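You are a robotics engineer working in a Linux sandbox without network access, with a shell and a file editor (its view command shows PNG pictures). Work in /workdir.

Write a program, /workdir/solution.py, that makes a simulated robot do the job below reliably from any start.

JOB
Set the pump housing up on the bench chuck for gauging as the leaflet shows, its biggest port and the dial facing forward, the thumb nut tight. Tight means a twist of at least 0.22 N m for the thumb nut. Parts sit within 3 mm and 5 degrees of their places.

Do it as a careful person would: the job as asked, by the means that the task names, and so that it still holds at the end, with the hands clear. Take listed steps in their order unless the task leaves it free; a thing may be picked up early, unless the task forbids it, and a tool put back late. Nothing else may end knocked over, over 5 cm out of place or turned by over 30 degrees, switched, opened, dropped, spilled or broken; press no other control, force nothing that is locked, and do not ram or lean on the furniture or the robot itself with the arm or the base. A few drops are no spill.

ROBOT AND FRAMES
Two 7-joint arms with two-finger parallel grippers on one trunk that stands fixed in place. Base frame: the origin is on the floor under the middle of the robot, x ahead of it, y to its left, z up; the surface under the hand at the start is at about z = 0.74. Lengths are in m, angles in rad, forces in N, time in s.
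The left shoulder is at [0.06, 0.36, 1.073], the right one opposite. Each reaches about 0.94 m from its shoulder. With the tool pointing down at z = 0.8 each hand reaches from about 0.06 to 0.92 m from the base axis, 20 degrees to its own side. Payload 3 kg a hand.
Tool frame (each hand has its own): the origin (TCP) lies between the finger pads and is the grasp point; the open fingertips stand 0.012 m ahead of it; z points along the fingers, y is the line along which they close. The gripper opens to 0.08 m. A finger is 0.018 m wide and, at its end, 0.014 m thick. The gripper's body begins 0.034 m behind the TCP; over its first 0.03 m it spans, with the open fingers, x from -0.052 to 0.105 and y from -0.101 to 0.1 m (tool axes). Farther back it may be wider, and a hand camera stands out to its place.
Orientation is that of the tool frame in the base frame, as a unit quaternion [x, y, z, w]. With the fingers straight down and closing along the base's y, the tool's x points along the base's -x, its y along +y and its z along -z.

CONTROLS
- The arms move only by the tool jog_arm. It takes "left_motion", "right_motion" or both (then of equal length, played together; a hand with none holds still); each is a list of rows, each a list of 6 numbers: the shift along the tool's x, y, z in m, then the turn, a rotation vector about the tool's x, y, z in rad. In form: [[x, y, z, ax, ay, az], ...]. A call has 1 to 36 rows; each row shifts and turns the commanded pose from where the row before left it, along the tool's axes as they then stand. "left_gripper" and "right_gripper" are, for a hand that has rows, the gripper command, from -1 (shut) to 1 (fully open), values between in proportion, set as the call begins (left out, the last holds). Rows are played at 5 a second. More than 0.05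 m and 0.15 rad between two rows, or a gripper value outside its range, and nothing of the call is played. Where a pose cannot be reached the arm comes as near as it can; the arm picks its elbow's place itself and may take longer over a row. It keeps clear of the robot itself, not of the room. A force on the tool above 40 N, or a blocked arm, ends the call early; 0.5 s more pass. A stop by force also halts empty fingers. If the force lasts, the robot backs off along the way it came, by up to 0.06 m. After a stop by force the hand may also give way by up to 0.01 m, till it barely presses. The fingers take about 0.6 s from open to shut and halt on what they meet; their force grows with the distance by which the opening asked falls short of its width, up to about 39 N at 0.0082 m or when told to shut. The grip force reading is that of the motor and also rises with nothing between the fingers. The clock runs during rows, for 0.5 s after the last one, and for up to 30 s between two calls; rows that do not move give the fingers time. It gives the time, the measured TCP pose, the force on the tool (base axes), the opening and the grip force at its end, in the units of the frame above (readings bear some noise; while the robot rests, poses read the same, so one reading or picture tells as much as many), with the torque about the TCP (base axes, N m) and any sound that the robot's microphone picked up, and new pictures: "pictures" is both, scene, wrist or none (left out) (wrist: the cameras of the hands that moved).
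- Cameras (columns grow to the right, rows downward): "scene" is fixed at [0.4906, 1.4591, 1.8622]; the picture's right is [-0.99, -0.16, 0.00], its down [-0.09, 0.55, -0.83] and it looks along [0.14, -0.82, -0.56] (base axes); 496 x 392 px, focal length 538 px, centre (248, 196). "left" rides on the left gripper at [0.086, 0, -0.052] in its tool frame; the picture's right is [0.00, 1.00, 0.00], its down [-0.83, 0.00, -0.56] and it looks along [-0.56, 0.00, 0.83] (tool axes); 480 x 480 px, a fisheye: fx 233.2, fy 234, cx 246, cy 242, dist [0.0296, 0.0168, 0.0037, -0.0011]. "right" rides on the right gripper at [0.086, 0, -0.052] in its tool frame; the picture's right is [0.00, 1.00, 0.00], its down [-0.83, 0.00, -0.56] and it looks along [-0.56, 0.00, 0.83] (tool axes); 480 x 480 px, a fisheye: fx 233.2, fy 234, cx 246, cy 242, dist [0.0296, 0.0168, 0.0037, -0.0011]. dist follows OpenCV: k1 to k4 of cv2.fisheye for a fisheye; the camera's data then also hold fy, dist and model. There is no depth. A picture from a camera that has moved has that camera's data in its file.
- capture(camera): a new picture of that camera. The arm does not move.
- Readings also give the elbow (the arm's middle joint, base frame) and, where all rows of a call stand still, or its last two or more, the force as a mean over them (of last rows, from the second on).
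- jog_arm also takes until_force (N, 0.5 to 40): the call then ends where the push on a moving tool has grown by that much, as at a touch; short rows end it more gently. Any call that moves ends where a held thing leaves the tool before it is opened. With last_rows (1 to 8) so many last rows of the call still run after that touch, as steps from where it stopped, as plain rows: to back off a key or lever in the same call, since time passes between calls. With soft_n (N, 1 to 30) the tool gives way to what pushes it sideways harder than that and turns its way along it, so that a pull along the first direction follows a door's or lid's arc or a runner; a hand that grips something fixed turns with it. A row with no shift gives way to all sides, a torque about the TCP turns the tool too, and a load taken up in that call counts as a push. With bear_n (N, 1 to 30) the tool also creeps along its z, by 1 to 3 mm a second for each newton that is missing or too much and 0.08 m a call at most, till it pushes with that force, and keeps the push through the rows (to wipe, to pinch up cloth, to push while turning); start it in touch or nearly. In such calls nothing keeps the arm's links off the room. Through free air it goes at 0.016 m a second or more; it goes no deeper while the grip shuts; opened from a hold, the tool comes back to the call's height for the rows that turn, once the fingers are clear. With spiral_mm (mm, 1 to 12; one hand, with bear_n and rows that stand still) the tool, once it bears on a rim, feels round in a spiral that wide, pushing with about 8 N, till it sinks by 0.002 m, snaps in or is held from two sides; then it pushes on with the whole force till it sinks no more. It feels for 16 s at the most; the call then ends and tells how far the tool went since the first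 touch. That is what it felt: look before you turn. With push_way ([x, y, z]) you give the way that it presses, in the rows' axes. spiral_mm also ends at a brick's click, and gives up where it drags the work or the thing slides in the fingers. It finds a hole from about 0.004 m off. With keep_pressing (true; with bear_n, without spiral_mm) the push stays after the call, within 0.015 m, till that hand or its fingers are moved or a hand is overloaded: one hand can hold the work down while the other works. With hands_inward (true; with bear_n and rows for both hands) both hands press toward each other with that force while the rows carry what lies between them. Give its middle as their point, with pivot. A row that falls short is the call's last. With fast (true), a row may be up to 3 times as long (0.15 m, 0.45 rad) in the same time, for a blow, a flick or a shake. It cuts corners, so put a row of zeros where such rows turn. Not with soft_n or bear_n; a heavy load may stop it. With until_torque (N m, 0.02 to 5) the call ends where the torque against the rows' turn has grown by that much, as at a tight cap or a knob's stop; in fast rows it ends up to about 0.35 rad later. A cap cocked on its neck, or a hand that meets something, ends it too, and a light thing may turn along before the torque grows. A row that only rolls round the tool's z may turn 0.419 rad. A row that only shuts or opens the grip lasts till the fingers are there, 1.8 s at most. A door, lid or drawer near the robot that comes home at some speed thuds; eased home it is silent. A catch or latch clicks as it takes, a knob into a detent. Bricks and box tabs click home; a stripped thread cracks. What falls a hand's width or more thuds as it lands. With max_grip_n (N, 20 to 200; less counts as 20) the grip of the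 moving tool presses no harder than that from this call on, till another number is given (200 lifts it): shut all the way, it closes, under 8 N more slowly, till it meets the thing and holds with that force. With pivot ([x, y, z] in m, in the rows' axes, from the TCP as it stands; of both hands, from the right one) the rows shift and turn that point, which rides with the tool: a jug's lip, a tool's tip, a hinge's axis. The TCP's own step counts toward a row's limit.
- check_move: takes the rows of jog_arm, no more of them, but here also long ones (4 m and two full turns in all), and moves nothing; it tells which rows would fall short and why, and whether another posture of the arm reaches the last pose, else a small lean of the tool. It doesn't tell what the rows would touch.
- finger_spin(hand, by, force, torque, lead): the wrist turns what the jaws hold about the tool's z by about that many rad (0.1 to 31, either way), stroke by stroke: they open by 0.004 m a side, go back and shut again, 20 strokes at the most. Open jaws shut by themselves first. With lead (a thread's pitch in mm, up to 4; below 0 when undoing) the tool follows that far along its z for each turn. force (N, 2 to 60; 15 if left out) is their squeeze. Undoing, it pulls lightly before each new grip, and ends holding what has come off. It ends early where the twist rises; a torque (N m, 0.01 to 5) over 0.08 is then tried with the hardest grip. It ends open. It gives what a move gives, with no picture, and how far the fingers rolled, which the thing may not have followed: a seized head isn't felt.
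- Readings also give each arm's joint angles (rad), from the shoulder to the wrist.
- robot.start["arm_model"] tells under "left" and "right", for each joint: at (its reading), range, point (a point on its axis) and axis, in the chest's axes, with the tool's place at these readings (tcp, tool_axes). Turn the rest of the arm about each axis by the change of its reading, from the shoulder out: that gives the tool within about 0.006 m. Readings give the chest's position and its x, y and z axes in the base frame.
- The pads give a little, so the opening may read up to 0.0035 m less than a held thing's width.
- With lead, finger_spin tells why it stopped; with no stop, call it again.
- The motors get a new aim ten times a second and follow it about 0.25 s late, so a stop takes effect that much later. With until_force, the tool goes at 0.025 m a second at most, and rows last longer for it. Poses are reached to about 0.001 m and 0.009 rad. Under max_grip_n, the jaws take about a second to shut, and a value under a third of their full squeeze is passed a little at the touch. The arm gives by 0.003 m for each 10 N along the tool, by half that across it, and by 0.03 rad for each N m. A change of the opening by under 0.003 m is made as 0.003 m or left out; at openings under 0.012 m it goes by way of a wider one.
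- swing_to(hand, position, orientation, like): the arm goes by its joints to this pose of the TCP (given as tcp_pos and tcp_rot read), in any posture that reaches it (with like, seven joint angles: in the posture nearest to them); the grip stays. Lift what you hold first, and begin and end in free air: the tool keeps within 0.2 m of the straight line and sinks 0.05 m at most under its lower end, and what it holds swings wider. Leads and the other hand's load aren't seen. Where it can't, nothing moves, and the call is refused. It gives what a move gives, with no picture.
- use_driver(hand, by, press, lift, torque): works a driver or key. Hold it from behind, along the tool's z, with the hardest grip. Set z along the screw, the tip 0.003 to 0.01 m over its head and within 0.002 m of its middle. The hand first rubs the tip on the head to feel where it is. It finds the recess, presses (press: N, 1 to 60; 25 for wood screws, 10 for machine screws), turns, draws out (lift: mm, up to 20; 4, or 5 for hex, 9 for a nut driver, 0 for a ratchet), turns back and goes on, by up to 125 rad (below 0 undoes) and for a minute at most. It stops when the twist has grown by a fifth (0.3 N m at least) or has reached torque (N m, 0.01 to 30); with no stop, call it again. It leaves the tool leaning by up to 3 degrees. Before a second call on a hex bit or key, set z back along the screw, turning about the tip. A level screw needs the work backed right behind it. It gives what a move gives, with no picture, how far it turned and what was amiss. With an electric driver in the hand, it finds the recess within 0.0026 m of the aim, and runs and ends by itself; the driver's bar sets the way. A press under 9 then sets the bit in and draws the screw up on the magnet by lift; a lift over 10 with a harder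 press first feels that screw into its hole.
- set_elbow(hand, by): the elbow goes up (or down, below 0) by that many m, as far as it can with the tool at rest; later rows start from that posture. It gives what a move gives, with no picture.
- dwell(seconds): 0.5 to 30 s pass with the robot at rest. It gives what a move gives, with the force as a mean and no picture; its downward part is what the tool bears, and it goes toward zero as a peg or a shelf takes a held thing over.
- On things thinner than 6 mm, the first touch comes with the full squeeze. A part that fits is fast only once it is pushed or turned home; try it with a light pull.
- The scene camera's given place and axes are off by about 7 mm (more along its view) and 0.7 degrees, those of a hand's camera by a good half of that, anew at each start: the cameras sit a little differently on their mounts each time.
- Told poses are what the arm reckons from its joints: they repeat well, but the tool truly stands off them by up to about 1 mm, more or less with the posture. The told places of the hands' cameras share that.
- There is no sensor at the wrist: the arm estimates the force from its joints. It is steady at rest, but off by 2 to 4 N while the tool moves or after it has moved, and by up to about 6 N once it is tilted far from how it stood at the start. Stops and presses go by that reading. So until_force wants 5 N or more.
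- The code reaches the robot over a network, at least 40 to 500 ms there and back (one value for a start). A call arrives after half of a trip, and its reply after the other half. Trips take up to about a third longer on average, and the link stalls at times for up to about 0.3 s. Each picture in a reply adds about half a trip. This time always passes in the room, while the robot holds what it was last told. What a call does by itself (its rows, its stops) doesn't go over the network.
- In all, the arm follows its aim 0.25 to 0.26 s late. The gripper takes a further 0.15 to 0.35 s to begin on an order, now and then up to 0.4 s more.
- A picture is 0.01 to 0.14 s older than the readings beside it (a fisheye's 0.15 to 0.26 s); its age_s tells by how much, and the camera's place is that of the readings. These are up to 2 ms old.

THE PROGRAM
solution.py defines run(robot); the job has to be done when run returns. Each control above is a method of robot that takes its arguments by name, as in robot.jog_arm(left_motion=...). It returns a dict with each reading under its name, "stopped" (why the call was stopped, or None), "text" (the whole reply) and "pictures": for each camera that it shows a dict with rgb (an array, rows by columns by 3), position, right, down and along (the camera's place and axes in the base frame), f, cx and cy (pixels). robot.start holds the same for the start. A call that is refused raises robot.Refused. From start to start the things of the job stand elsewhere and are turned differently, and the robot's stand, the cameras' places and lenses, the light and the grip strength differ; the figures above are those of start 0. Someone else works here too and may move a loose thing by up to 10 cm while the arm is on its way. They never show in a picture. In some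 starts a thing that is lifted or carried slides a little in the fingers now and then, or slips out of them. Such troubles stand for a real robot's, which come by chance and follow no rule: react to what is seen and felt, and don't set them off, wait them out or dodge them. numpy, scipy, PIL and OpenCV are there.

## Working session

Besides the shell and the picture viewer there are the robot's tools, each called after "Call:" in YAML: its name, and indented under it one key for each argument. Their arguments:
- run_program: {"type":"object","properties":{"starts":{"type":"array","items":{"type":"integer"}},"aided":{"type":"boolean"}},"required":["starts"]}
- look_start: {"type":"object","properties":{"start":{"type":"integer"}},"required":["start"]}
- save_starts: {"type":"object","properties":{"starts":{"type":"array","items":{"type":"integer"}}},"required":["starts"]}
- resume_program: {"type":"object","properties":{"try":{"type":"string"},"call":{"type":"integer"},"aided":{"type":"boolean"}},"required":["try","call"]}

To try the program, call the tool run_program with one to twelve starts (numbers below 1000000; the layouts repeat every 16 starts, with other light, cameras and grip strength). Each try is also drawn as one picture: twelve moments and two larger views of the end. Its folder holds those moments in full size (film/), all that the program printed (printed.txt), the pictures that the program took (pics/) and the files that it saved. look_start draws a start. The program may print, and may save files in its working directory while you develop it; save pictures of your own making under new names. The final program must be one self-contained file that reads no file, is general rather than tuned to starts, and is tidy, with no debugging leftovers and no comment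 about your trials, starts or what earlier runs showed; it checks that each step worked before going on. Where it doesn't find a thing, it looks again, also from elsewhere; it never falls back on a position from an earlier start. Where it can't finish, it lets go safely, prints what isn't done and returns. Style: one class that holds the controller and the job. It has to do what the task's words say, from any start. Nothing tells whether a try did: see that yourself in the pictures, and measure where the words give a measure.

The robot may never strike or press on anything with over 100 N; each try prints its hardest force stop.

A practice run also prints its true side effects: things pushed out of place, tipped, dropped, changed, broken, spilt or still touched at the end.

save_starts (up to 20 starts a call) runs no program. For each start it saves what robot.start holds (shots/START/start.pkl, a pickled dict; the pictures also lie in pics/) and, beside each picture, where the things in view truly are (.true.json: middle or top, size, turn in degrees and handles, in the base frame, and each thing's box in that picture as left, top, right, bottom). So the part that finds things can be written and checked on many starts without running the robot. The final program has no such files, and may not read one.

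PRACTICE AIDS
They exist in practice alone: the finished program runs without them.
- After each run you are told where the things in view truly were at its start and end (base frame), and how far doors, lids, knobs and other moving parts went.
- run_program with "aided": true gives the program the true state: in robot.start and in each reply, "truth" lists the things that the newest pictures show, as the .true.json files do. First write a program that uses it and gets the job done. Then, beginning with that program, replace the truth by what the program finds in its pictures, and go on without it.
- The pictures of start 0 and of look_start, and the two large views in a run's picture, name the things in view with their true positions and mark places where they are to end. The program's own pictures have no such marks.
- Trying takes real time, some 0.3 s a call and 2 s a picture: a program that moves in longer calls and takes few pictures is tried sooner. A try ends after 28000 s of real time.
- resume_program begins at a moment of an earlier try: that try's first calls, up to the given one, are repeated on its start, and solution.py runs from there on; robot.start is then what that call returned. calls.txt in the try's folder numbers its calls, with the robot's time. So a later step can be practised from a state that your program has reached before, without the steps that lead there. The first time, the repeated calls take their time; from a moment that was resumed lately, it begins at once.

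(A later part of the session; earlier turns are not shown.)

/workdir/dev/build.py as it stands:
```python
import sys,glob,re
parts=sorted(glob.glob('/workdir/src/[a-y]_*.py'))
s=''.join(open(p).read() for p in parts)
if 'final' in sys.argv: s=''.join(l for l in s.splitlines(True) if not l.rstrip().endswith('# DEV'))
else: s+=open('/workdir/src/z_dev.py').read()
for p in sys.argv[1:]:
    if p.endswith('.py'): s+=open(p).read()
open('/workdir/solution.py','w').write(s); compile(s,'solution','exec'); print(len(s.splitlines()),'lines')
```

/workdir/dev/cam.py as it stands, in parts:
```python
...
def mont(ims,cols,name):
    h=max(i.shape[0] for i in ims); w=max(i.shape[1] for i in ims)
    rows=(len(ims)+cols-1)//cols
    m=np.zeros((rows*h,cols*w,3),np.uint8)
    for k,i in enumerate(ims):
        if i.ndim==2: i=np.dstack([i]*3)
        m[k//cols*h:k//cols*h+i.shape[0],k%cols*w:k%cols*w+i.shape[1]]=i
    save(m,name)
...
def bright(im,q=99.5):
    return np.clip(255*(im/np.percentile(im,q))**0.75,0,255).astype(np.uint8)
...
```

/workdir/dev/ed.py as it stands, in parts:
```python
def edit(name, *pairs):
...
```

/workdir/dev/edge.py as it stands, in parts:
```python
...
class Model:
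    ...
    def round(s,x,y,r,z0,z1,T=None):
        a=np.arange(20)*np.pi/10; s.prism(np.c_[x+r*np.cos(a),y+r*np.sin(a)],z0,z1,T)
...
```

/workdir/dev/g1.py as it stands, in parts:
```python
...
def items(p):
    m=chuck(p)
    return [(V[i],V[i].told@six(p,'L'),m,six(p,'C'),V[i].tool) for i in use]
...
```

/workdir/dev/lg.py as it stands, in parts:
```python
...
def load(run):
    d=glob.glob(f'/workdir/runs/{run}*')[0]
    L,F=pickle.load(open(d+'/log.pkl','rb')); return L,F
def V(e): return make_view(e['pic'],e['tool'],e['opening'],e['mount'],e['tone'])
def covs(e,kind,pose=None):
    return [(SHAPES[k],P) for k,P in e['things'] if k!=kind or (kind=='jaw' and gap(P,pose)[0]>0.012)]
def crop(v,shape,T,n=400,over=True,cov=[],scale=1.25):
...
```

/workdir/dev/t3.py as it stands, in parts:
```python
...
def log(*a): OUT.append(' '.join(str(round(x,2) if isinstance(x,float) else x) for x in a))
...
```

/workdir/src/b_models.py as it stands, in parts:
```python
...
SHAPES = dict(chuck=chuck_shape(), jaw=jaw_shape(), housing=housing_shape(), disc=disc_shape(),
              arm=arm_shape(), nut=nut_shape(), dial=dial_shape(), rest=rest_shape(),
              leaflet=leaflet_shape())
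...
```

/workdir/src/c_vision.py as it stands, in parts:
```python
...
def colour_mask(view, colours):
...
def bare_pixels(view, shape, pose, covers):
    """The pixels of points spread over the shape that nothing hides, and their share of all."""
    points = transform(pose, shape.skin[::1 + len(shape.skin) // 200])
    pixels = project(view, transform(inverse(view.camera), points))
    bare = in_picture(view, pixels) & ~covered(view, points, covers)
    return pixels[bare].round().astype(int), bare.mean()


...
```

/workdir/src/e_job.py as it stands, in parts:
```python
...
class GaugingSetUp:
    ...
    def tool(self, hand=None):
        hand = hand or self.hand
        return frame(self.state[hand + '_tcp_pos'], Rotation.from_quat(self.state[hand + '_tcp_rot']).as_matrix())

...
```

```bash
cd /workdir; grep -n -B6 -A14 "LOST" runs/015_start3/log.txt runs/015_start14/log.txt | cut -c1-210 | sed 's/runs.015_//; s/.log.txt//' | head -90; cat dev/lg.py
```

```text
start3-64-      view 20 call 52
start3-65- approach 0.81 (712.8 178.3 740.5 yaw 92.3 up[-0.0 0.1 1.00]) truth [0.714, 0.186, 0.754] yaw -88.0 tilt 0 d [-1.5 -0.8  0.6]
start3-66-      view 21 call 54
start3-67- approach 0.6 (713.2 178.6 741.2 yaw 92.3 up[-0.0 0.1 1.00]) truth [0.714, 0.186, 0.754] yaw -88.0 tilt 0 d [-1.1 -0.4  1.3]
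start3-68- gripped 20.6 45.0 [0.20 -0.81 0.09 | 0.1 0.2 -0.1]
start3-69-      view 22 call 59
start3:70:  LOST jaw fallen False
start3-71-  held 0.7 [0.19 -0.23 -0.55 | 0.0 0.6 -0.3] 20.6
start3-72-      view 23 call 61
start3-73-  held 0.65 [0.28 -0.22 -0.33 | 0.0 1.0 -0.2] 20.6
start3-74-    base chuck 0.81 [-0.26 -0.39 0.28 | 0.2 0.0 0.1]
start3-75-  hover [0.60 0.15 8.25 | 0.4 0.1 -0.0]
start3-76-      view 24 call 63
start3-77-  held 0.62 [0.38 -0.22 -0.19 | 0.0 1.3 -0.3] 20.6
start3-78-    base chuck 0.78 [-0.01 -0.66 0.73 | 0.2 0.1 0.1]
start3-79-  hover [0.86 0.44 -0.17 | 0.3 -0.1 0.1]
start3-80-  down [0.20 -0.28 -0.47 | 0.2 -0.2 0.2] [0.2, 2.7, 0.5]
start3-81-  press {} [0.37 -0.36 -0.98 | 0.3 -0.1 0.2] [-1.8, 3.2, 8.3]
start3-82-      view 25 call 69
start3-83-  released 0.65 0.0 (777.2 -11.5 815.1 yaw 119.9 up[-0.3 -0.1 1.00])
start3-84-  judge jaw True [0.13 -0.32 0.52 | -0.2 -0.5 -0.1] truth [0.775, -0.006, 0.827] yaw -60.0 tilt 0 d [-1.3  0.5  2.2]
--
start14-148-  judge housing True [0.11 0.65 0.78 | 0.0 0.2 0.2] truth [0.757, 0.02, 0.874] yaw -102.0 tilt 0 d [ 2.2 -2.8  0.5]
start14-149-PLAN disc right True 0.56 pick (0.605 -0.096 0.799 cam 105 z[-0.09 0.33]) place (0.761 0.020 0.924 cam -30 z[0.30 -0.17]) t 248.6
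start14-150-      view 46 call 134
start14-151- approach 0.81 (605.4 -95.5 740.1 yaw 0.0 up[-0.1 0.1 1.00]) truth [0.605, -0.097, 0.775] yaw -91.0 tilt 0 d [ 0.3  1.6 -0.2]
start14-152-      view 47 call 136
start14-153- approach 0.0 (605.6 -102.2 740.0 yaw 0.0 up[-0.1 0.1 1.00]) truth [0.583, -0.035, 0.775] yaw -91.0 tilt 0 d [ 22.6 -67.1  -0.3]
start14:154:  LOST disc fallen False
start14-155-SETBACK something has been moved t 261.9
start14-156-      view 48 call 139
start14-157-   leads disc 0.78/0.84 0.12/0.21 0.13/0.20
start14-158-  found disc 0.78 (582.3 -34.1 739.4 yaw -0.0 up[-0.1 0.1 1.00]) truth [0.583, -0.035, 0.775] yaw -91.0 tilt 0 d [-0.7  1.  -0.9]
start14-159-  judge disc False [-178.22 -53.88 -125.13 | -0.1 -0.1 -0.1] truth [0.583, -0.035, 0.775] yaw -91.0 tilt 0 d [-0.7  1.  -0.9]
start14-160-PLAN disc right True 0.36 pick (0.582 -0.034 0.799 cam 180 z[-0.34 -0.00]) place (0.761 0.020 0.924 cam -30 z[0.30 -0.17]) t 269.4
start14-161-      view 49 call 142
start14-162- approach 0.77 (582.5 -33.9 739.7 yaw 0.2 up[-0.2 0.1 1.00]) truth [0.583, -0.035, 0.775] yaw -91.0 tilt 0 d [-0.6  1.2 -0.6]
start14-163-      view 50 call 144
start14-164- approach 0.79 (582.4 -34.2 740.2 yaw 0.4 up[-0.2 0.0 1.00]) truth [0.583, -0.035, 0.775] yaw -91.0 tilt 0 d [-0.7  0.8 -0. ]
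start14-165- gripped 23.8 37.9 [-0.09 0.09 -0.33 | 0.4 0.0 0.2]
start14-166-      view 51 call 149
start14-167-  held 0.75 [0.11 0.64 0.24 | -0.3 -0.0 -0.1] 23.8
start14-168-      view 52 call 151
--
start14-182-      view 55 call 161
start14-183- approach 0.87 (662.8 -245.9 739.6 yaw 127.6 up[0.0 0.1 1.00]) truth [0.634, -0.208, 0.747] yaw -52.0 tilt 0 d [-0.6  0.4 -0.4]
start14-184-      view 56 call 163
start14-185- approach 0.78 (663.1 -245.9 740.0 yaw 127.5 up[0.0 0.1 1.00]) truth [0.634, -0.208, 0.747] yaw -52.0 tilt 0 d [-0.3  0.3  0. ]
start14-186- gripped 25.5 38.1 [-0.47 0.06 -0.27 | -0.3 -0.0 -0.0]
start14-187-      view 57 call 168
start14:188:  LOST nut fallen False
start14-189-  held 0.64 [-0.13 0.75 0.12 | -0.1 0.0 0.2] 25.5
start14-190-      view 58 call 170
start14-191-   slid 0.49 -> 0.59 [-1.28 0.78 1.17 | -0.2 -0.4 0.3]
start14-192-  held 0.59 [-1.28 0.78 1.17 | -0.2 -0.4 0.3] 25.5
start14-193-    base chuck 0.78 [0.10 0.69 0.95 | 0.3 -0.0 0.0]
start14-194-  hover [-0.38 1.97 6.58 | 0.4 -0.1 -0.2]
start14-195-      view 59 call 172
start14-196-  held 0.48 [-0.24 0.67 0.23 | -0.2 -0.1 0.2] 25.5
start14-197-    base chuck 0.79 [-0.58 0.04 1.07 | 0.2 0.1 0.1]
start14-198-  hover [0.61 -1.49 0.72 | -0.4 -0.2 0.4]
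start14-199-  down [-0.03 1.05 -0.97 | 0.1 0.0 -0.2] [-1.4, 0.5, -1.0]
start14-200-  press {} [-0.20 1.00 -1.47 | -0.1 -0.3 -0.1] [-0.1, 2.3, 8.8]
start14-201-      view 60 call 178
start14-202-  released 0.83 0.0 (759.1 -75.6 964.2 yaw 89.9 up[0.7 2.3 1.00])
from t3 import *
from cam import mont,bright,save
def load(run):
    d=glob.glob(f'/workdir/runs/{run}*')[0]
    L,F=pickle.load(open(d+'/log.pkl','rb')); return L,F
def V(e): return make_view(e['pic'],e['tool'],e['opening'],e['mount'],e['tone'])
def covs(e,kind,pose=None):
    return [(SHAPES[k],P) for k,P in e['things'] if k!=kind or (kind=='jaw' and gap(P,pose)[0]>0.012)]
def crop(v,shape,T,n=400,over=True,cov=[],scale=1.25):
    c=transform(T,shape.centre); eye=v.camera[:3,3]; ax=axes_along(c-eye,v.camera[:3,1])
    half=scale*shape.radius/np.linalg.norm(c-eye); t=((np.arange(n)+.5)/n*2-1)*half
    d=t[None,:,None]*ax[:,0]+t[:,None,None]*ax[:,1]+ax[:,2]
    im=np.ascontiguousarray(bright(np.clip(sample(v.image,project(v,d@v.camera[:3,:3])),0,255)))
    if over:
        e_=transform(inverse(T),eye); P,seen=edge_places(shape,e_),edges_in_sight(shape,e_); W=transform(T,P[seen]); W=W[~covered(v,W,cov)]
        q=(W-eye)@ax; q=(q[:,:2]/q[:,2:]/half+1)*n/2-.5
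        for p in q: cv2.circle(im,tuple((p*16).astype(int)),22,(255,0,255) if 'red' not in shape.colours else (0,255,255),-1,cv2.LINE_AA,4)
    return im
def label(im,s): cv2.putText(im,str(s),(4,14),0,0.5,(255,255,0),1,cv2.LINE_AA); return im
def sheet(run,kind,pick=None,n=330,cols=4,name='a',over=True):
    L,F=load(run); ims=[]
    fs=[f for f in F if f[1]==kind]
    for i,(k,_,T,sc) in enumerate(fs):
        if pick and i not in pick: continue
        ims.append(label(crop(V(L[k]),SHAPES[kind],T,n,over,covs(L[k],kind,T)),f'{i} v{k} {sc:.2f}'))
    mont(ims,cols,name)
if __name__=='__main__':
    sheet(sys.argv[1],sys.argv[2],eval(sys.argv[3]) if len(sys.argv)>3 else None)
```

```bash
cd /workdir/dev; cat > v1.py <<'E'
from lg import *
ims=[]
for run,k,kind in (('015_start3',22,'jaw'),('015_start14',57,'nut')):
    L,F=load(run)
    for f in F:
        if f[0]==k: print(run,f[1],round(f[3],2))
    f=min([f for f in F if f[0]==k and f[1]==kind],key=lambda f:f[3])
    v=V(L[k]); ims.append(np.ascontiguousarray(bright(L[k]['pic']['rgb']))); ims.append(crop(v,SHAPES[kind],f[2],480,True,covs(L[k],kind,f[2]),2.5))
mont(ims,2,'a')
E
python3 v1.py
```

```text
015_start3 jaw 0.19
015_start3 jaw 0.7
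015_start14 nut 0.14
015_start14 arm 0.64
```

View /workdir/pics/a.png

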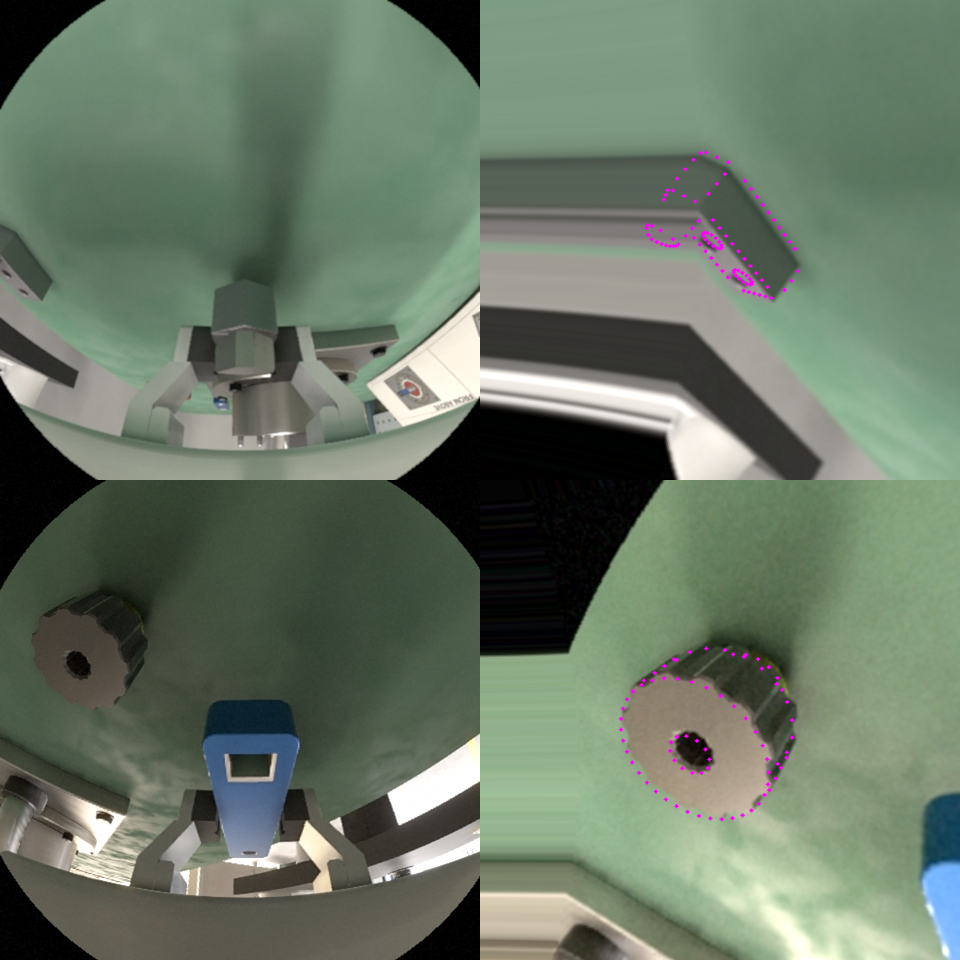

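```bash
cd /workdir/dev; cat > v2.py <<'E'
from lg import *
import collections
R=collections.defaultdict(list)
for d in sorted(glob.glob('/workdir/runs/015*')):
    run=d.split('/')[-1]
    L,F=pickle.load(open(d+'/log.pkl','rb'))
    for k,kind,T,sc in F:
        if sc<0.05: continue
        v=V(L[k]); sh=SHAPES[kind]; cv=covs(L[k],kind,T)
        c,r=bare_pixels(v,sh,T,cv)[0].T
        if not len(c): continue
        held=np.linalg.norm(T[:3,3]-v.tool[:3,3])<0.11 and L[k]['opening']<60 and sc>0
        share=colour_mask(v,sh.colours)[r,c].mean()
        g=colour_mask(v,['grey','yellow'])[r,c].mean()
        nb=1-colour_mask(v,['bench'])[r,c].mean()
        R[kind].append((share,g,nb,sc))
for kind,a in R.items():
    a=np.array(a); print(kind,len(a),'share pct',np.percentile(a[:,0],[0,5,25,50]).round(2),'grey',np.percentile(a[:,1],[0,5,25,50]).round(2),'notbench',np.percentile(a[:,2],[0,5,25,50]).round(2),'score',np.percentile(a[:,3],[0,5,25,50]).round(2))
E
python3 v2.py; grep -h -A12 "PLAN nut" /workdir/runs/015_start15/log.txt /workdir/runs/015_start0/log.txt | grep -v view | cut -c1-150 | head -30
```

```text
jaw 146 share pct [0.1  0.4  0.7  0.85] grey [0.1  0.4  0.7  0.85] notbench [0.1  0.4  0.7  0.85] score [0.19 0.62 0.7  0.76]
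housing 36 share pct [0.59 0.65 0.74 0.89] grey [0.59 0.65 0.74 0.89] notbench [0.59 0.65 0.74 0.89] score [0.69 0.71 0.75 0.79]
disc 39 share pct [0.76 0.77 0.83 0.88] grey [0.01 0.02 0.05 0.11] notbench [0.92 0.98 0.99 1.  ] score [0.67 0.71 0.79 0.81]
arm 56 share pct [0.33 0.54 0.67 0.77] grey [0.   0.02 0.03 0.04] notbench [0.63 0.64 0.8  0.88] score [0.48 0.64 0.76 0.81]
dial 33 share pct [0.29 0.56 0.84 0.92] grey [0.35 0.62 0.86 0.94] notbench [0.35 0.62 0.86 0.94] score [0.54 0.64 0.71 0.77]
rest 37 share pct [0.81 0.82 0.87 0.89] grey [0.81 0.87 0.88 0.91] notbench [0.81 0.87 0.88 0.91] score [0.68 0.74 0.78 0.82]
nut 56 share pct [0.19 0.31 0.51 0.66] grey [0.28 0.34 0.51 0.67] notbench [0.28 0.34 0.51 0.67] score [0.14 0.46 0.56 0.6 ]
PLAN nut right True 0.56 pick (0.628 -0.282 0.761 cam 90 z[0.00 0.00]) place (0.760 -0.077 1.000 cam 105 z[-0.00 0.00]) t 374.7
 approach 0.75 (628.2 -281.9 739.5 yaw 0.0 up[-0.0 -0.0 1.00]) truth [0.628, -0.282, 0.754] yaw -87.0 tilt 0 d [ 0.2  0.1 -0.4]
 approach 0.65 (628.3 -282.1 739.5 yaw -0.0 up[-0.0 -0.0 1.00]) truth [0.628, -0.282, 0.754] yaw -87.0 tilt 0 d [ 0.3 -0.1 -0.4]
 gripped 33.6 29.2 [-0.22 -0.78 -0.24 | -0.2 0.0 -0.2]
  held 0.62 [0.08 -0.12 -0.55 | -0.3 0.3 -0.0] 33.6
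  held 0.62 [0.06 -0.16 -0.53 | -0.3 0.3 -0.0] 33.6
    base chuck 0.25 [0.12 0.51 -0.34 | 0.1 -0.1 0.1]
  hover [-1.19 -0.61 9.17 | 0.3 -0.3 0.1]
--
PLAN nut right True 0.4 pick (0.666 -0.364 0.760 cam 90 z[0.00 -0.00]) place (0.760 -0.077 1.001 cam 105 z[0.00 0.00]) t 306.5
 approach 0.69 (665.4 -365.3 739.2 yaw 0.0 up[-0.1 0.0 1.00]) truth [0.665, -0.365, 0.754] yaw -125.0 tilt 0 d [ 0.4 -0.3 -0.7]
 approach 0.64 (665.5 -365.4 739.1 yaw 0.1 up[-0.1 -0.0 1.00]) truth [0.665, -0.365, 0.754] yaw -125.0 tilt 0 d [ 0.4 -0.4 -0.9]
 gripped 33.3 39.3 [-0.34 -0.36 0.62 | -0.1 0.1 0.1]
  held 0.59 [0.15 -0.57 -0.60 | 0.3 0.3 -0.0] 33.3
  held 0.58 [0.14 -0.34 -0.55 | 0.1 0.3 -0.0] 33.3
    base chuck 0.22 [-0.04 0.05 -0.21 | -0.1 -0.0 0.1]
  hover [0.09 -0.12 7.71 | 0.2 -0.7 -0.1]
```

```bash
cd /workdir; sed -n 280,302p src/e_job.py; cat dev/ed.py; sed -n 1,60p dev/t3.py
```

```text
        return False

    def park(self):
        """Takes the hand out of the other's way, and the arm back to an easy posture."""
        side = np.sign(self.shoulder[self.hand][1])
        home = frame((0.48, side * 0.4, self.bench + 0.36), axes_along(-Z, Y))
        if gap(self.tool(), home)[0] > 0.01 and not self.travel(home):
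            self.glide(shifted(self.tool(), Z * max(0, home[2, 3] - self.tool()[2, 3])), until_force=15)
            self.note(self.robot.swing_to(hand=self.hand, position=home[:3, 3].tolist(), orientation=[0, 1, 0, 0],
                                          like=list(self.robot.start[self.hand + '_joint angles'])))

    def use(self, hand):
        if hand != self.hand:
            self.park()
            self.hand = hand
        self.the('chuck').pose = self.datum.get(hand, self.the('chuck').pose)

    def hand_for(self, place):
        """The hand on whose side of the chuck a place lies; near the middle, the one at work."""
        across = place[1] - self.the('chuck').pose[1, 3]
        return self.hand if abs(across) < 0.1 else HANDS[int(across < 0)]

    # ------------------------------------------------------------ looking
def edit(name, *pairs):
    p=f'/workdir/src/{name}.py'; s=open(p).read()
    for old,new in zip(pairs[::2],pairs[1::2]):
        if isinstance(old,tuple):
            assert s.count(old[0])==1,(old[0],s.count(old[0])); i=s.index(old[0]); j=s.index(old[1],i); s=s[:i]+new+s[j:]
        else:
            assert s.count(old)==1,(old,s.count(old)); s=s.replace(old,new)
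    open(p,'w').write(s)
# offline: fixtures from start pictures + planner feasibility on truth
import sys,time,pickle,json,glob
exec(''.join(open(p).read() for p in sorted(glob.glob('/workdir/src/[a-y]_*.py'))))
np.set_printoptions(suppress=True,precision=3,linewidth=200)
OUT=[]
def log(*a): OUT.append(' '.join(str(round(x,2) if isinstance(x,float) else x) for x in a))
def _yaw(T): return np.degrees(np.arctan2(T[1,0],T[0,0]))
def show(T,tool=False):
    if T is None: return 'None'
    if tool: return '(%.2f %.2f cam %.0f z[%.2f %.2f])'%(*T[:2,3],_yaw(T),T[0,2],T[1,2])
    return '(%.0f %.0f %.0f yaw %.0f)'%(*T[:3,3]*1e3,_yaw(T))
def job_for(s):
    d=pickle.load(open(f'/workdir/shots/{s}/start.pkl','rb'))
    return GaugingSetUp(SimpleNamespace(start=d))
def truth_of(s):
    T={}
    for c in ('scene','left','right'):
        for t in json.load(open(f'/workdir/shots/{s}/pics/000_{c}.true.json'))['things']: T[(t['name'],*t['centre'])]=t
    return list(T.values())
OFF={'jaw':180,'housing':102.2,'disc':0,'arm':180,'dial':90,'nut':0,'rest':90}
def set_truth(job,s):
    job.the('chuck').pose=level(0.76,0.02,0.74)
    for t in truth_of(s):
        k=[k for k,n in NAMES.items() if n==t['name']]
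        if not k or k[0] not in OFF: continue
        k=k[0]; th=[x for x in job.every(k) if not x.found]
        if not th: continue
        P=lying(k,Z,0.74,[t['yaw']+OFF[k]])[0]; c=transform(P,SHAPES[k].centre)
        th[0].pose=shifted(P,(t['centre']-c)*(1,1,0)); th[0].found=True
    r=job.the('rest'); d=job.the('dial').pose
    r.pose=frame((*d[:2,3],0.74),d[:3,:3]); r.found=True
    places = np.array([thing.pose[:2, 3] for thing in job.things if thing.found])
    grid = job.the('chuck').pose[:2, 3] + np.mgrid[-0.28:0.11:0.04, -0.48:0.49:0.04].reshape(2, -1).T
    job.spots = grid[((grid > places.min(0) - 0.01) & (grid < places.max(0) + 0.01)).all(1)]
if __name__=='__main__':
  for s in range(int(sys.argv[1]),int(sys.argv[2])):
    job=job_for(s); job.learn_bench_tone(); OUT.clear(); t0=time.time()
    job.find_fixtures([job.view_of(h,job.robot.start['pictures'][h]) for h in HANDS])
    line_=' '.join(OUT)
    if len(sys.argv)>3:
        set_truth(job,s)
        for kind in ORDER:
            try:
                plan,direct=job.choose(kind)
            except RuntimeError as e:
                line_+=f' | {kind} FAIL'; break
            job.hand=plan.hand; th=plan.thing
            line_+=f' | {kind[:3]} {plan.hand[0]} {plan.cost:.1f}'+('' if direct else ' INDIRECT')
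            th.pose=plan.goal if direct else job.seats(kind)[0]; th.seated=True
    print(s,line_,'%.0fs'%(time.time()-t0),flush=True)
```

```bash
cd /workdir/dev; cat > p1.py <<'E'
from ed import edit
edit('e_job',
"""            free_to_turn = thing.kind in ('housing', 'dial')
            thing.seated = (np.linalg.norm(offset) < 3.5 and angle < (2.5 if free_to_turn else 6)
""","""            thing.seated = (np.linalg.norm(offset) < 3.5 and angle < (2.5 if thing.kind in ('housing', 'dial') else 6)
""",
"if thing.seated and not free_to_turn:","if thing.seated:",
"""# Likenesses under which a thing is not there and over which it is.
ABSENT, PRESENT = 0.3, 0.45""","""# Likenesses: under the first a thing has gone, under the second it is not made out, over the third it is there.
GONE, ABSENT, PRESENT = 0.1, 0.3, 0.45""",
"< 0.7 * ABSENT:","< GONE:",
("        for enough, shifts, tips in ((np.inf","            if score < enough:"),
"""        for enough, shifts, tips in (
                (np.inf, [0 * X], [0]),
                (0.85 * hold.likeness, [-4 * down, 4 * down, 10 * down, -7 * X, 7 * X], range(-20, 21, 10)),
                (PRESENT, [0 * X, 8 * down, 16 * down, -14 * X, 14 * X], range(-105, 106, 15))):
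""")
edit('c_vision',"/ max(len(rows), 1) / 0.45)","/ max(len(rows), 1) / 0.38)")
E
python3 p1.py; python3 build.py
```

```text
1649 lines
```

Call:
run_program:
  starts: [34,36,37,38,39,41,42,43,44,45,40,56]
  aided: true

```text
start 34: the program ran to its end; ended at 555 s after 199 calls; force stops 0; side effects: none; picture: runs/016_start34/film.png
truly, at the start (base frame, m): top jaw middle [0.595, 0.218, 0.754], turned -66.0 degrees; top jaw middle [0.58, 0.139, 0.754], turned -83.0 degrees; top jaw middle [0.666, 0.196, 0.754], turned -86.0 degrees; pump housing middle [0.651, 0.384, 0.784], turned -69.0 degrees; setting disc middle [0.579, -0.062, 0.775], turned -96.0 degrees; gauge arm middle [0.671, -0.177, 0.747], turned -98.0 degrees; dial gauge middle [0.801, -0.303, 0.802], turned -109.0 degrees; thumb nut middle [0.703, -0.356, 0.754], turned -103.0 degrees; gauge rest middle [0.801, -0.303, 0.765], turned -109.0 degrees
truly, at the end (base frame, m): top jaw middle [0.775, -0.006, 0.827], turned -60.0 degrees; top jaw middle [0.73, 0.02, 0.827], turned 180.0 degrees; top jaw middle [0.775, 0.046, 0.827], turned 60.0 degrees; pump housing middle [0.758, 0.02, 0.874], turned -103.0 degrees; setting disc middle [0.761, 0.021, 0.899], turned 114.0 degrees; gauge arm middle [0.76, -0.029, 0.972], turned -90.0 degrees; dial gauge middle [0.76, 0.02, 0.991], turned -91.0 degrees; thumb nut middle [0.76, -0.077, 0.993], turned -131.0 degrees
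The set-up is complete.
real s 809 cpu 53 views 64

start 36: the program ran to its end; ended at 588 s after 202 calls; force stops 0; side effects: none; picture: runs/016_start36/film.png
truly, at the start (base frame, m): top jaw middle [0.583, 0.169, 0.754], turned -114.0 degrees; top jaw middle [0.684, 0.181, 0.754], turned -81.0 degrees; top jaw middle [0.761, 0.201, 0.754], turned -49.0 degrees; pump housing middle [0.707, 0.355, 0.784], turned -99.0 degrees; setting disc middle [0.611, -0.107, 0.775], turned -126.0 degrees; gauge arm middle [0.702, -0.245, 0.747], turned -109.0 degrees; dial gauge middle [0.828, -0.217, 0.802], turned -83.0 degrees; thumb nut middle [0.681, -0.358, 0.754], turned -123.0 degrees
truly, at the end (base frame, m): top jaw middle [0.775, -0.006, 0.827], turned -60.0 degrees; top jaw middle [0.775, 0.046, 0.827], turned 60.0 degrees; top jaw middle [0.73, 0.02, 0.827], turned 180.0 degrees; pump housing middle [0.757, 0.02, 0.874], turned -102.0 degrees; setting disc middle [0.76, 0.02, 0.899], turned 84.0 degrees; gauge arm middle [0.76, -0.029, 0.972], turned -90.0 degrees; dial gauge middle [0.76, 0.02, 0.991], turned -90.0 degrees; thumb nut middle [0.76, -0.077, 0.993], turned -128.0 degrees
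The set-up is complete.
real s 836 cpu 53 views 66

start 37: the program ran to its end; ended at 279 s after 94 calls; force stops 0; side effects: none; picture: runs/016_start37/film.png
truly, at the start (base frame, m): top jaw middle [0.624, 0.223, 0.754], turned -98.0 degrees; top jaw middle [0.694, 0.147, 0.754], turned -87.0 degrees; top jaw middle [0.71, 0.222, 0.754], turned -51.0 degrees; pump housing middle [0.832, 0.374, 0.784], turned -55.0 degrees; setting disc middle [0.597, -0.113, 0.775], turned -72.0 degrees; gauge arm middle [0.779, -0.231, 0.747], turned -101.0 degrees; dial gauge middle [0.856, -0.3, 0.802], turned -83.0 degrees; thumb nut middle [0.618, -0.196, 0.754], turned -89.0 degrees
truly, at the end (base frame, m): top jaw middle [0.775, 0.046, 0.827], turned 60.0 degrees; top jaw middle [0.65, 0.075, 0.75], turned 81.0 degrees; top jaw middle [0.835, 0.298, 0.75], turned -12.0 degrees; pump housing middle [0.832, 0.374, 0.784], turned -55.0 degrees; setting disc middle [0.597, -0.113, 0.775], turned -72.0 degrees; gauge arm middle [0.779, -0.231, 0.747], turned -101.0 degrees; dial gauge middle [0.856, -0.3, 0.802], turned -83.0 degrees; thumb nut middle [0.618, -0.196, 0.754], turned -89.0 degrees
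Setback: something has been moved.
Setback: the top jaw slipped out of the fingers.
Setback: the top jaw slipped out of the fingers.
Setback: the fingers cannot get at the top jaw.
Setback: the fingers cannot get at the top jaw.
Setback: the fingers cannot get at the top jaw.
Setback: the fingers cannot get at the top jaw.
Setback: the fingers cannot get at the top jaw.
Setback: the fingers cannot get at the top jaw.
Setback: the fingers cannot get at the top jaw.
Setback: the fingers cannot get at the top jaw.
Setback: the fingers cannot get at the top jaw.
Setback: the fingers cannot get at the top jaw.
Stopped: the top jaw could not be fitted.
Not in place: pump housing, setting disc, gauge arm, dial gauge, top jaw, top jaw, thumb nut.
real s 586 cpu 187 views 34

start 38: the program ran to its end; ended at 192 s after 71 calls; force stops 0; side effects: none; picture: runs/016_start38/film.png
truly, at the start (base frame, m): top jaw middle [0.607, 0.191, 0.754], turned -85.0 degrees; top jaw middle [0.657, 0.231, 0.754], turned -108.0 degrees; top jaw middle [0.779, 0.153, 0.754], turned -88.0 degrees; pump housing middle [0.809, 0.391, 0.784], turned -81.0 degrees; setting disc middle [0.637, -0.133, 0.775], turned -109.0 degrees; gauge arm middle [0.729, -0.242, 0.747], turned -75.0 degrees; dial gauge middle [0.824, -0.288, 0.802], turned -74.0 degrees; thumb nut middle [0.742, -0.356, 0.754], turned -96.0 degrees; gauge rest middle [0.825, -0.288, 0.765], turned -74.0 degrees
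truly, at the end (base frame, m): top jaw middle [0.73, 0.02, 0.827], turned -180.0 degrees; top jaw middle [0.775, 0.046, 0.827], turned 60.0 degrees; top jaw middle [0.779, 0.153, 0.754], turned -88.0 degrees; pump housing middle [0.809, 0.391, 0.784], turned -81.0 degrees; setting disc middle [0.637, -0.133, 0.775], turned -109.0 degrees; gauge arm middle [0.729, -0.242, 0.747], turned -75.0 degrees; dial gauge middle [0.824, -0.288, 0.802], turned -74.0 degrees; thumb nut middle [0.742, -0.356, 0.754], turned -96.0 degrees
Setback: the fingers cannot get at the top jaw.
Setback: the fingers cannot get at the top jaw.
Setback: the fingers cannot get at the top jaw.
Setback: the fingers cannot get at the top jaw.
Setback: the fingers cannot get at the top jaw.
Setback: the fingers cannot get at the top jaw.
Setback: the fingers cannot get at the top jaw.
Setback: the fingers cannot get at the top jaw.
Setback: the fingers cannot get at the top jaw.
Setback: the fingers cannot get at the top jaw.
Setback: the fingers cannot get at the top jaw.
Setback: the fingers cannot get at the top jaw.
Stopped: the top jaw could not be fitted.
Not in place: pump housing, setting disc, gauge arm, dial gauge, top jaw, thumb nut.
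real s 445 cpu 97 views 26

start 39: the program ran to its end; ended at 580 s after 224 calls; force stops 0; side effects: none; picture: runs/016_start39/film.png
truly, at the start (base frame, m): top jaw middle [0.631, 0.084, 0.754], turned -111.0 degrees; top jaw middle [0.71, 0.156, 0.754], turned -79.0 degrees; top jaw middle [0.663, 0.238, 0.754], turned -65.0 degrees; pump housing middle [0.742, 0.357, 0.784], turned -89.0 degrees; setting disc middle [0.602, -0.125, 0.775], turned -83.0 degrees; gauge arm middle [0.713, -0.256, 0.747], turned -71.0 degrees; dial gauge middle [0.839, -0.254, 0.802], turned -124.0 degrees; thumb nut middle [0.568, -0.311, 0.754], turned -73.0 degrees
truly, at the end (base frame, m): top jaw middle [0.775, -0.006, 0.827], turned -60.0 degrees; top jaw middle [0.775, 0.046, 0.827], turned 61.0 degrees; top jaw middle [0.73, 0.02, 0.827], turned -180.0 degrees; pump housing middle [0.758, 0.019, 0.874], turned -102.0 degrees; setting disc middle [0.76, 0.02, 0.899], turned 127.0 degrees; gauge arm middle [0.76, -0.029, 0.972], turned -90.0 degrees; dial gauge middle [0.76, 0.02, 0.991], turned -90.0 degrees; thumb nut middle [0.76, -0.077, 0.993], turned -85.0 degrees
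The set-up is complete.
real s 857 cpu 55 views 73

start 41: the program ran to its end; ended at 555 s after 203 calls; force stops 0; side effects: none; picture: runs/016_start41/film.png
truly, at the start (base frame, m): top jaw middle [0.569, 0.142, 0.754], turned -117.0 degrees; top jaw middle [0.632, 0.142, 0.754], turned -116.0 degrees; top jaw middle [0.804, 0.2, 0.754], turned -115.0 degrees; pump housing middle [0.836, 0.338, 0.784], turned -87.0 degrees; setting disc middle [0.615, -0.105, 0.775], turned -114.0 degrees; gauge arm middle [0.772, -0.272, 0.747], turned -96.0 degrees; dial gauge middle [0.854, -0.26, 0.802], turned -69.0 degrees; thumb nut middle [0.608, -0.337, 0.754], turned -88.0 degrees
truly, at the end (base frame, m): top jaw middle [0.775, -0.006, 0.827], turned -60.0 degrees; top jaw middle [0.775, 0.046, 0.827], turned 60.0 degrees; top jaw middle [0.73, 0.02, 0.827], turned -180.0 degrees; pump housing middle [0.758, 0.02, 0.874], turned -102.0 degrees; setting disc middle [0.761, 0.02, 0.899], turned 22.0 degrees; gauge arm middle [0.76, -0.029, 0.972], turned -90.0 degrees; dial gauge middle [0.76, 0.02, 0.991], turned -90.0 degrees; thumb nut middle [0.76, -0.077, 0.993], turned -97.0 degrees
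The set-up is complete.
real s 801 cpu 51 views 65

start 42: the program ran to its end; ended at 607 s after 216 calls; force stops 0; side effects: none; picture: runs/016_start42/film.png
truly, at the start (base frame, m): top jaw middle [0.574, 0.099, 0.754], turned -63.0 degrees; top jaw middle [0.663, 0.255, 0.754], turned -99.0 degrees; top jaw middle [0.695, 0.183, 0.754], turned -65.0 degrees; pump housing middle [0.841, 0.376, 0.784], turned -70.0 degrees; setting disc middle [0.623, -0.096, 0.775], turned -76.0 degrees; gauge arm middle [0.725, -0.266, 0.747], turned -88.0 degrees; dial gauge middle [0.823, -0.165, 0.802], turned -76.0 degrees; thumb nut middle [0.651, -0.252, 0.754], turned -98.0 degrees; gauge rest middle [0.824, -0.165, 0.765], turned -76.0 degrees
truly, at the end (base frame, m): top jaw middle [0.73, 0.02, 0.827], turned -180.0 degrees; top jaw middle [0.775, 0.046, 0.827], turned 60.0 degrees; top jaw middle [0.775, -0.006, 0.827], turned -60.0 degrees; pump housing middle [0.757, 0.02, 0.874], turned -102.0 degrees; setting disc middle [0.76, 0.021, 0.899], turned 29.0 degrees; gauge arm middle [0.76, -0.029, 0.972], turned -90.0 degrees; dial gauge middle [0.76, 0.02, 0.991], turned -90.0 degrees; thumb nut middle [0.76, -0.077, 0.993], turned -109.0 degrees
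Setback: the top jaw slipped out of the fingers.
Setback: the hand did not get to the dial gauge.
The set-up is complete.
real s 877 cpu 66 views 68

start 43: the program ran to its end; ended at 636 s after 204 calls; force stops 0; side effects: none; picture: runs/016_start43/film.png
truly, at the start (base frame, m): top jaw middle [0.601, 0.202, 0.754], turned -111.0 degrees; top jaw middle [0.695, 0.138, 0.754], turned -115.0 degrees; top jaw middle [0.766, 0.19, 0.754], turned -100.0 degrees; pump housing middle [0.765, 0.403, 0.784], turned -101.0 degrees; setting disc middle [0.634, -0.117, 0.775], turned -68.0 degrees; gauge arm middle [0.743, -0.25, 0.747], turned -59.0 degrees; dial gauge middle [0.838, -0.167, 0.802], turned -82.0 degrees; thumb nut middle [0.623, -0.224, 0.754], turned -93.0 degrees
truly, at the end (base frame, m): top jaw middle [0.775, 0.046, 0.827], turned 60.0 degrees; top jaw middle [0.775, -0.006, 0.827], turned -59.0 degrees; top jaw middle [0.73, 0.02, 0.827], turned -179.0 degrees; pump housing middle [0.758, 0.019, 0.874], turned -102.0 degrees; setting disc middle [0.76, 0.02, 0.899], turned 36.0 degrees; gauge arm middle [0.76, -0.029, 0.972], turned -90.0 degrees; dial gauge middle [0.76, 0.02, 0.991], turned -90.0 degrees; thumb nut middle [0.76, -0.077, 0.993], turned -121.0 degrees
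Setback: something has been moved.
The set-up is complete.
real s 833 cpu 52 views 66

start 44: the program ran to its end; ended at 710 s after 249 calls; force stops 0; side effects: none; picture: runs/016_start44/film.png
truly, at the start (base frame, m): top jaw middle [0.58, 0.199, 0.754], turned -76.0 degrees; top jaw middle [0.554, 0.102, 0.754], turned -107.0 degrees; top jaw middle [0.855, 0.225, 0.754], turned -101.0 degrees; pump housing middle [0.748, 0.391, 0.784], turned -43.0 degrees; setting disc middle [0.591, -0.087, 0.775], turned -71.0 degrees; gauge arm middle [0.712, -0.215, 0.747], turned -56.0 degrees; dial gauge middle [0.845, -0.292, 0.802], turned -73.0 degrees; thumb nut middle [0.6, -0.211, 0.754], turned -76.0 degrees
truly, at the end (base frame, m): top jaw middle [0.73, 0.02, 0.827], turned -180.0 degrees; top jaw middle [0.775, 0.046, 0.827], turned 60.0 degrees; top jaw middle [0.775, -0.006, 0.827], turned -59.0 degrees; pump housing middle [0.758, 0.019, 0.874], turned -102.0 degrees; setting disc middle [0.761, 0.02, 0.899], turned 155.0 degrees; gauge arm middle [0.76, -0.029, 0.972], turned -91.0 degrees; dial gauge middle [0.76, 0.02, 0.991], turned -90.0 degrees; thumb nut middle [0.76, -0.077, 0.993], turned -101.0 degrees
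Setback: the thumb nut slipped out of the fingers.
The set-up is complete.
real s 995 cpu 63 views 80

start 45: the program ran to its end; ended at 346 s after 174 calls; force stops 0; side effects: none; picture: runs/016_start45/film.png
truly, at the start (base frame, m): top jaw middle [0.601, 0.142, 0.754], turned -105.0 degrees; top jaw middle [0.662, 0.134, 0.754], turned -79.0 degrees; top jaw middle [0.744, 0.14, 0.754], turned -95.0 degrees; pump housing middle [0.747, 0.359, 0.784], turned -69.0 degrees; setting disc middle [0.612, -0.055, 0.775], turned -92.0 degrees; gauge arm middle [0.746, -0.19, 0.747], turned -85.0 degrees; dial gauge middle [0.826, -0.243, 0.802], turned -94.0 degrees; thumb nut middle [0.665, -0.198, 0.754], turned -80.0 degrees; gauge rest middle [0.826, -0.243, 0.765], turned -94.0 degrees
truly, at the end (base frame, m): top jaw middle [0.775, 0.046, 0.827], turned 60.0 degrees; top jaw middle [0.73, 0.02, 0.827], turned -180.0 degrees; top jaw middle [0.775, -0.006, 0.827], turned -59.0 degrees; pump housing middle [0.757, 0.02, 0.874], turned -102.0 degrees; setting disc middle [0.76, 0.021, 0.899], turned -93.0 degrees; gauge arm middle [0.76, -0.028, 0.97], turned -90.0 degrees; dial gauge middle [0.826, -0.243, 0.802], turned -94.0 degrees; thumb nut middle [0.518, -0.326, 0.754], turned -34.0 degrees
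Setback: the thumb nut slipped out of the fingers.
Setback: the fingers cannot get at the thumb nut.
Setback: the fingers cannot get at the thumb nut.
Setback: the fingers cannot get at the thumb nut.
Setback: the fingers cannot get at the thumb nut.
Setback: the fingers cannot get at the thumb nut.
Setback: the fingers cannot get at the thumb nut.
Setback: the fingers cannot get at the thumb nut.
Setback: the fingers cannot get at the thumb nut.
Setback: the fingers cannot get at the thumb nut.
Stopped: the thumb nut could not be fitted.
Not in place: dial gauge, thumb nut.
real s 618 cpu 73 views 57

start 40: the program ran to its end; ended at 544 s after 194 calls; force stops 0; side effects: none; picture: runs/016_start40/film.png
truly, at the start (base frame, m): top jaw middle [0.559, 0.214, 0.754], turned -67.0 degrees; top jaw middle [0.551, 0.127, 0.754], turned -98.0 degrees; top jaw middle [0.667, 0.231, 0.754], turned -69.0 degrees; pump housing middle [0.766, 0.37, 0.784], turned -106.0 degrees; setting disc middle [0.617, -0.054, 0.775], turned -98.0 degrees; gauge arm middle [0.662, -0.198, 0.747], turned -119.0 degrees; dial gauge middle [0.81, -0.248, 0.802], turned -55.0 degrees; thumb nut middle [0.686, -0.3, 0.754], turned -104.0 degrees; gauge rest middle [0.81, -0.247, 0.765], turned -55.0 degrees
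truly, at the end (base frame, m): top jaw middle [0.775, -0.006, 0.827], turned -60.0 degrees; top jaw middle [0.73, 0.02, 0.827], turned 180.0 degrees; top jaw middle [0.775, 0.046, 0.827], turned 60.0 degrees; pump housing middle [0.758, 0.02, 0.874], turned -102.0 degrees; setting disc middle [0.76, 0.02, 0.899], turned -99.0 degrees; gauge arm middle [0.76, -0.029, 0.972], turned -90.0 degrees; dial gauge middle [0.76, 0.02, 0.991], turned -90.0 degrees; thumb nut middle [0.76, -0.077, 0.993], turned -130.0 degrees
The set-up is complete.
real s 760 cpu 50 views 63

start 56: the program ran to its end; ended at 681 s after 253 calls; force stops 0; side effects: none; picture: runs/016_start56/film.png
truly, at the start (base frame, m): top jaw middle [0.559, 0.214, 0.754], turned -67.0 degrees; top jaw middle [0.551, 0.127, 0.754], turned -98.0 degrees; top jaw middle [0.667, 0.231, 0.754], turned -69.0 degrees; pump housing middle [0.766, 0.37, 0.784], turned -106.0 degrees; setting disc middle [0.617, -0.054, 0.775], turned -98.0 degrees; gauge arm middle [0.662, -0.198, 0.747], turned -119.0 degrees; dial gauge middle [0.81, -0.248, 0.802], turned -55.0 degrees; thumb nut middle [0.686, -0.3, 0.754], turned -104.0 degrees
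truly, at the end (base frame, m): top jaw middle [0.775, -0.006, 0.827], turned -60.0 degrees; top jaw middle [0.73, 0.02, 0.827], turned -179.0 degrees; top jaw middle [0.775, 0.046, 0.827], turned 61.0 degrees; pump housing middle [0.758, 0.02, 0.874], turned -102.0 degrees; setting disc middle [0.761, 0.021, 0.899], turned -98.0 degrees; gauge arm middle [0.76, -0.029, 0.972], turned -91.0 degrees; dial gauge middle [0.761, 0.02, 0.991], turned -90.0 degrees; thumb nut middle [0.76, -0.077, 0.993], turned -128.0 degrees
Setback: the pump housing slipped out of the fingers.
Setback: the pump housing slipped out of the fingers.
Setback: the dial gauge slipped out of the fingers.
The set-up is complete.
real s 942 cpu 88 views 81
```

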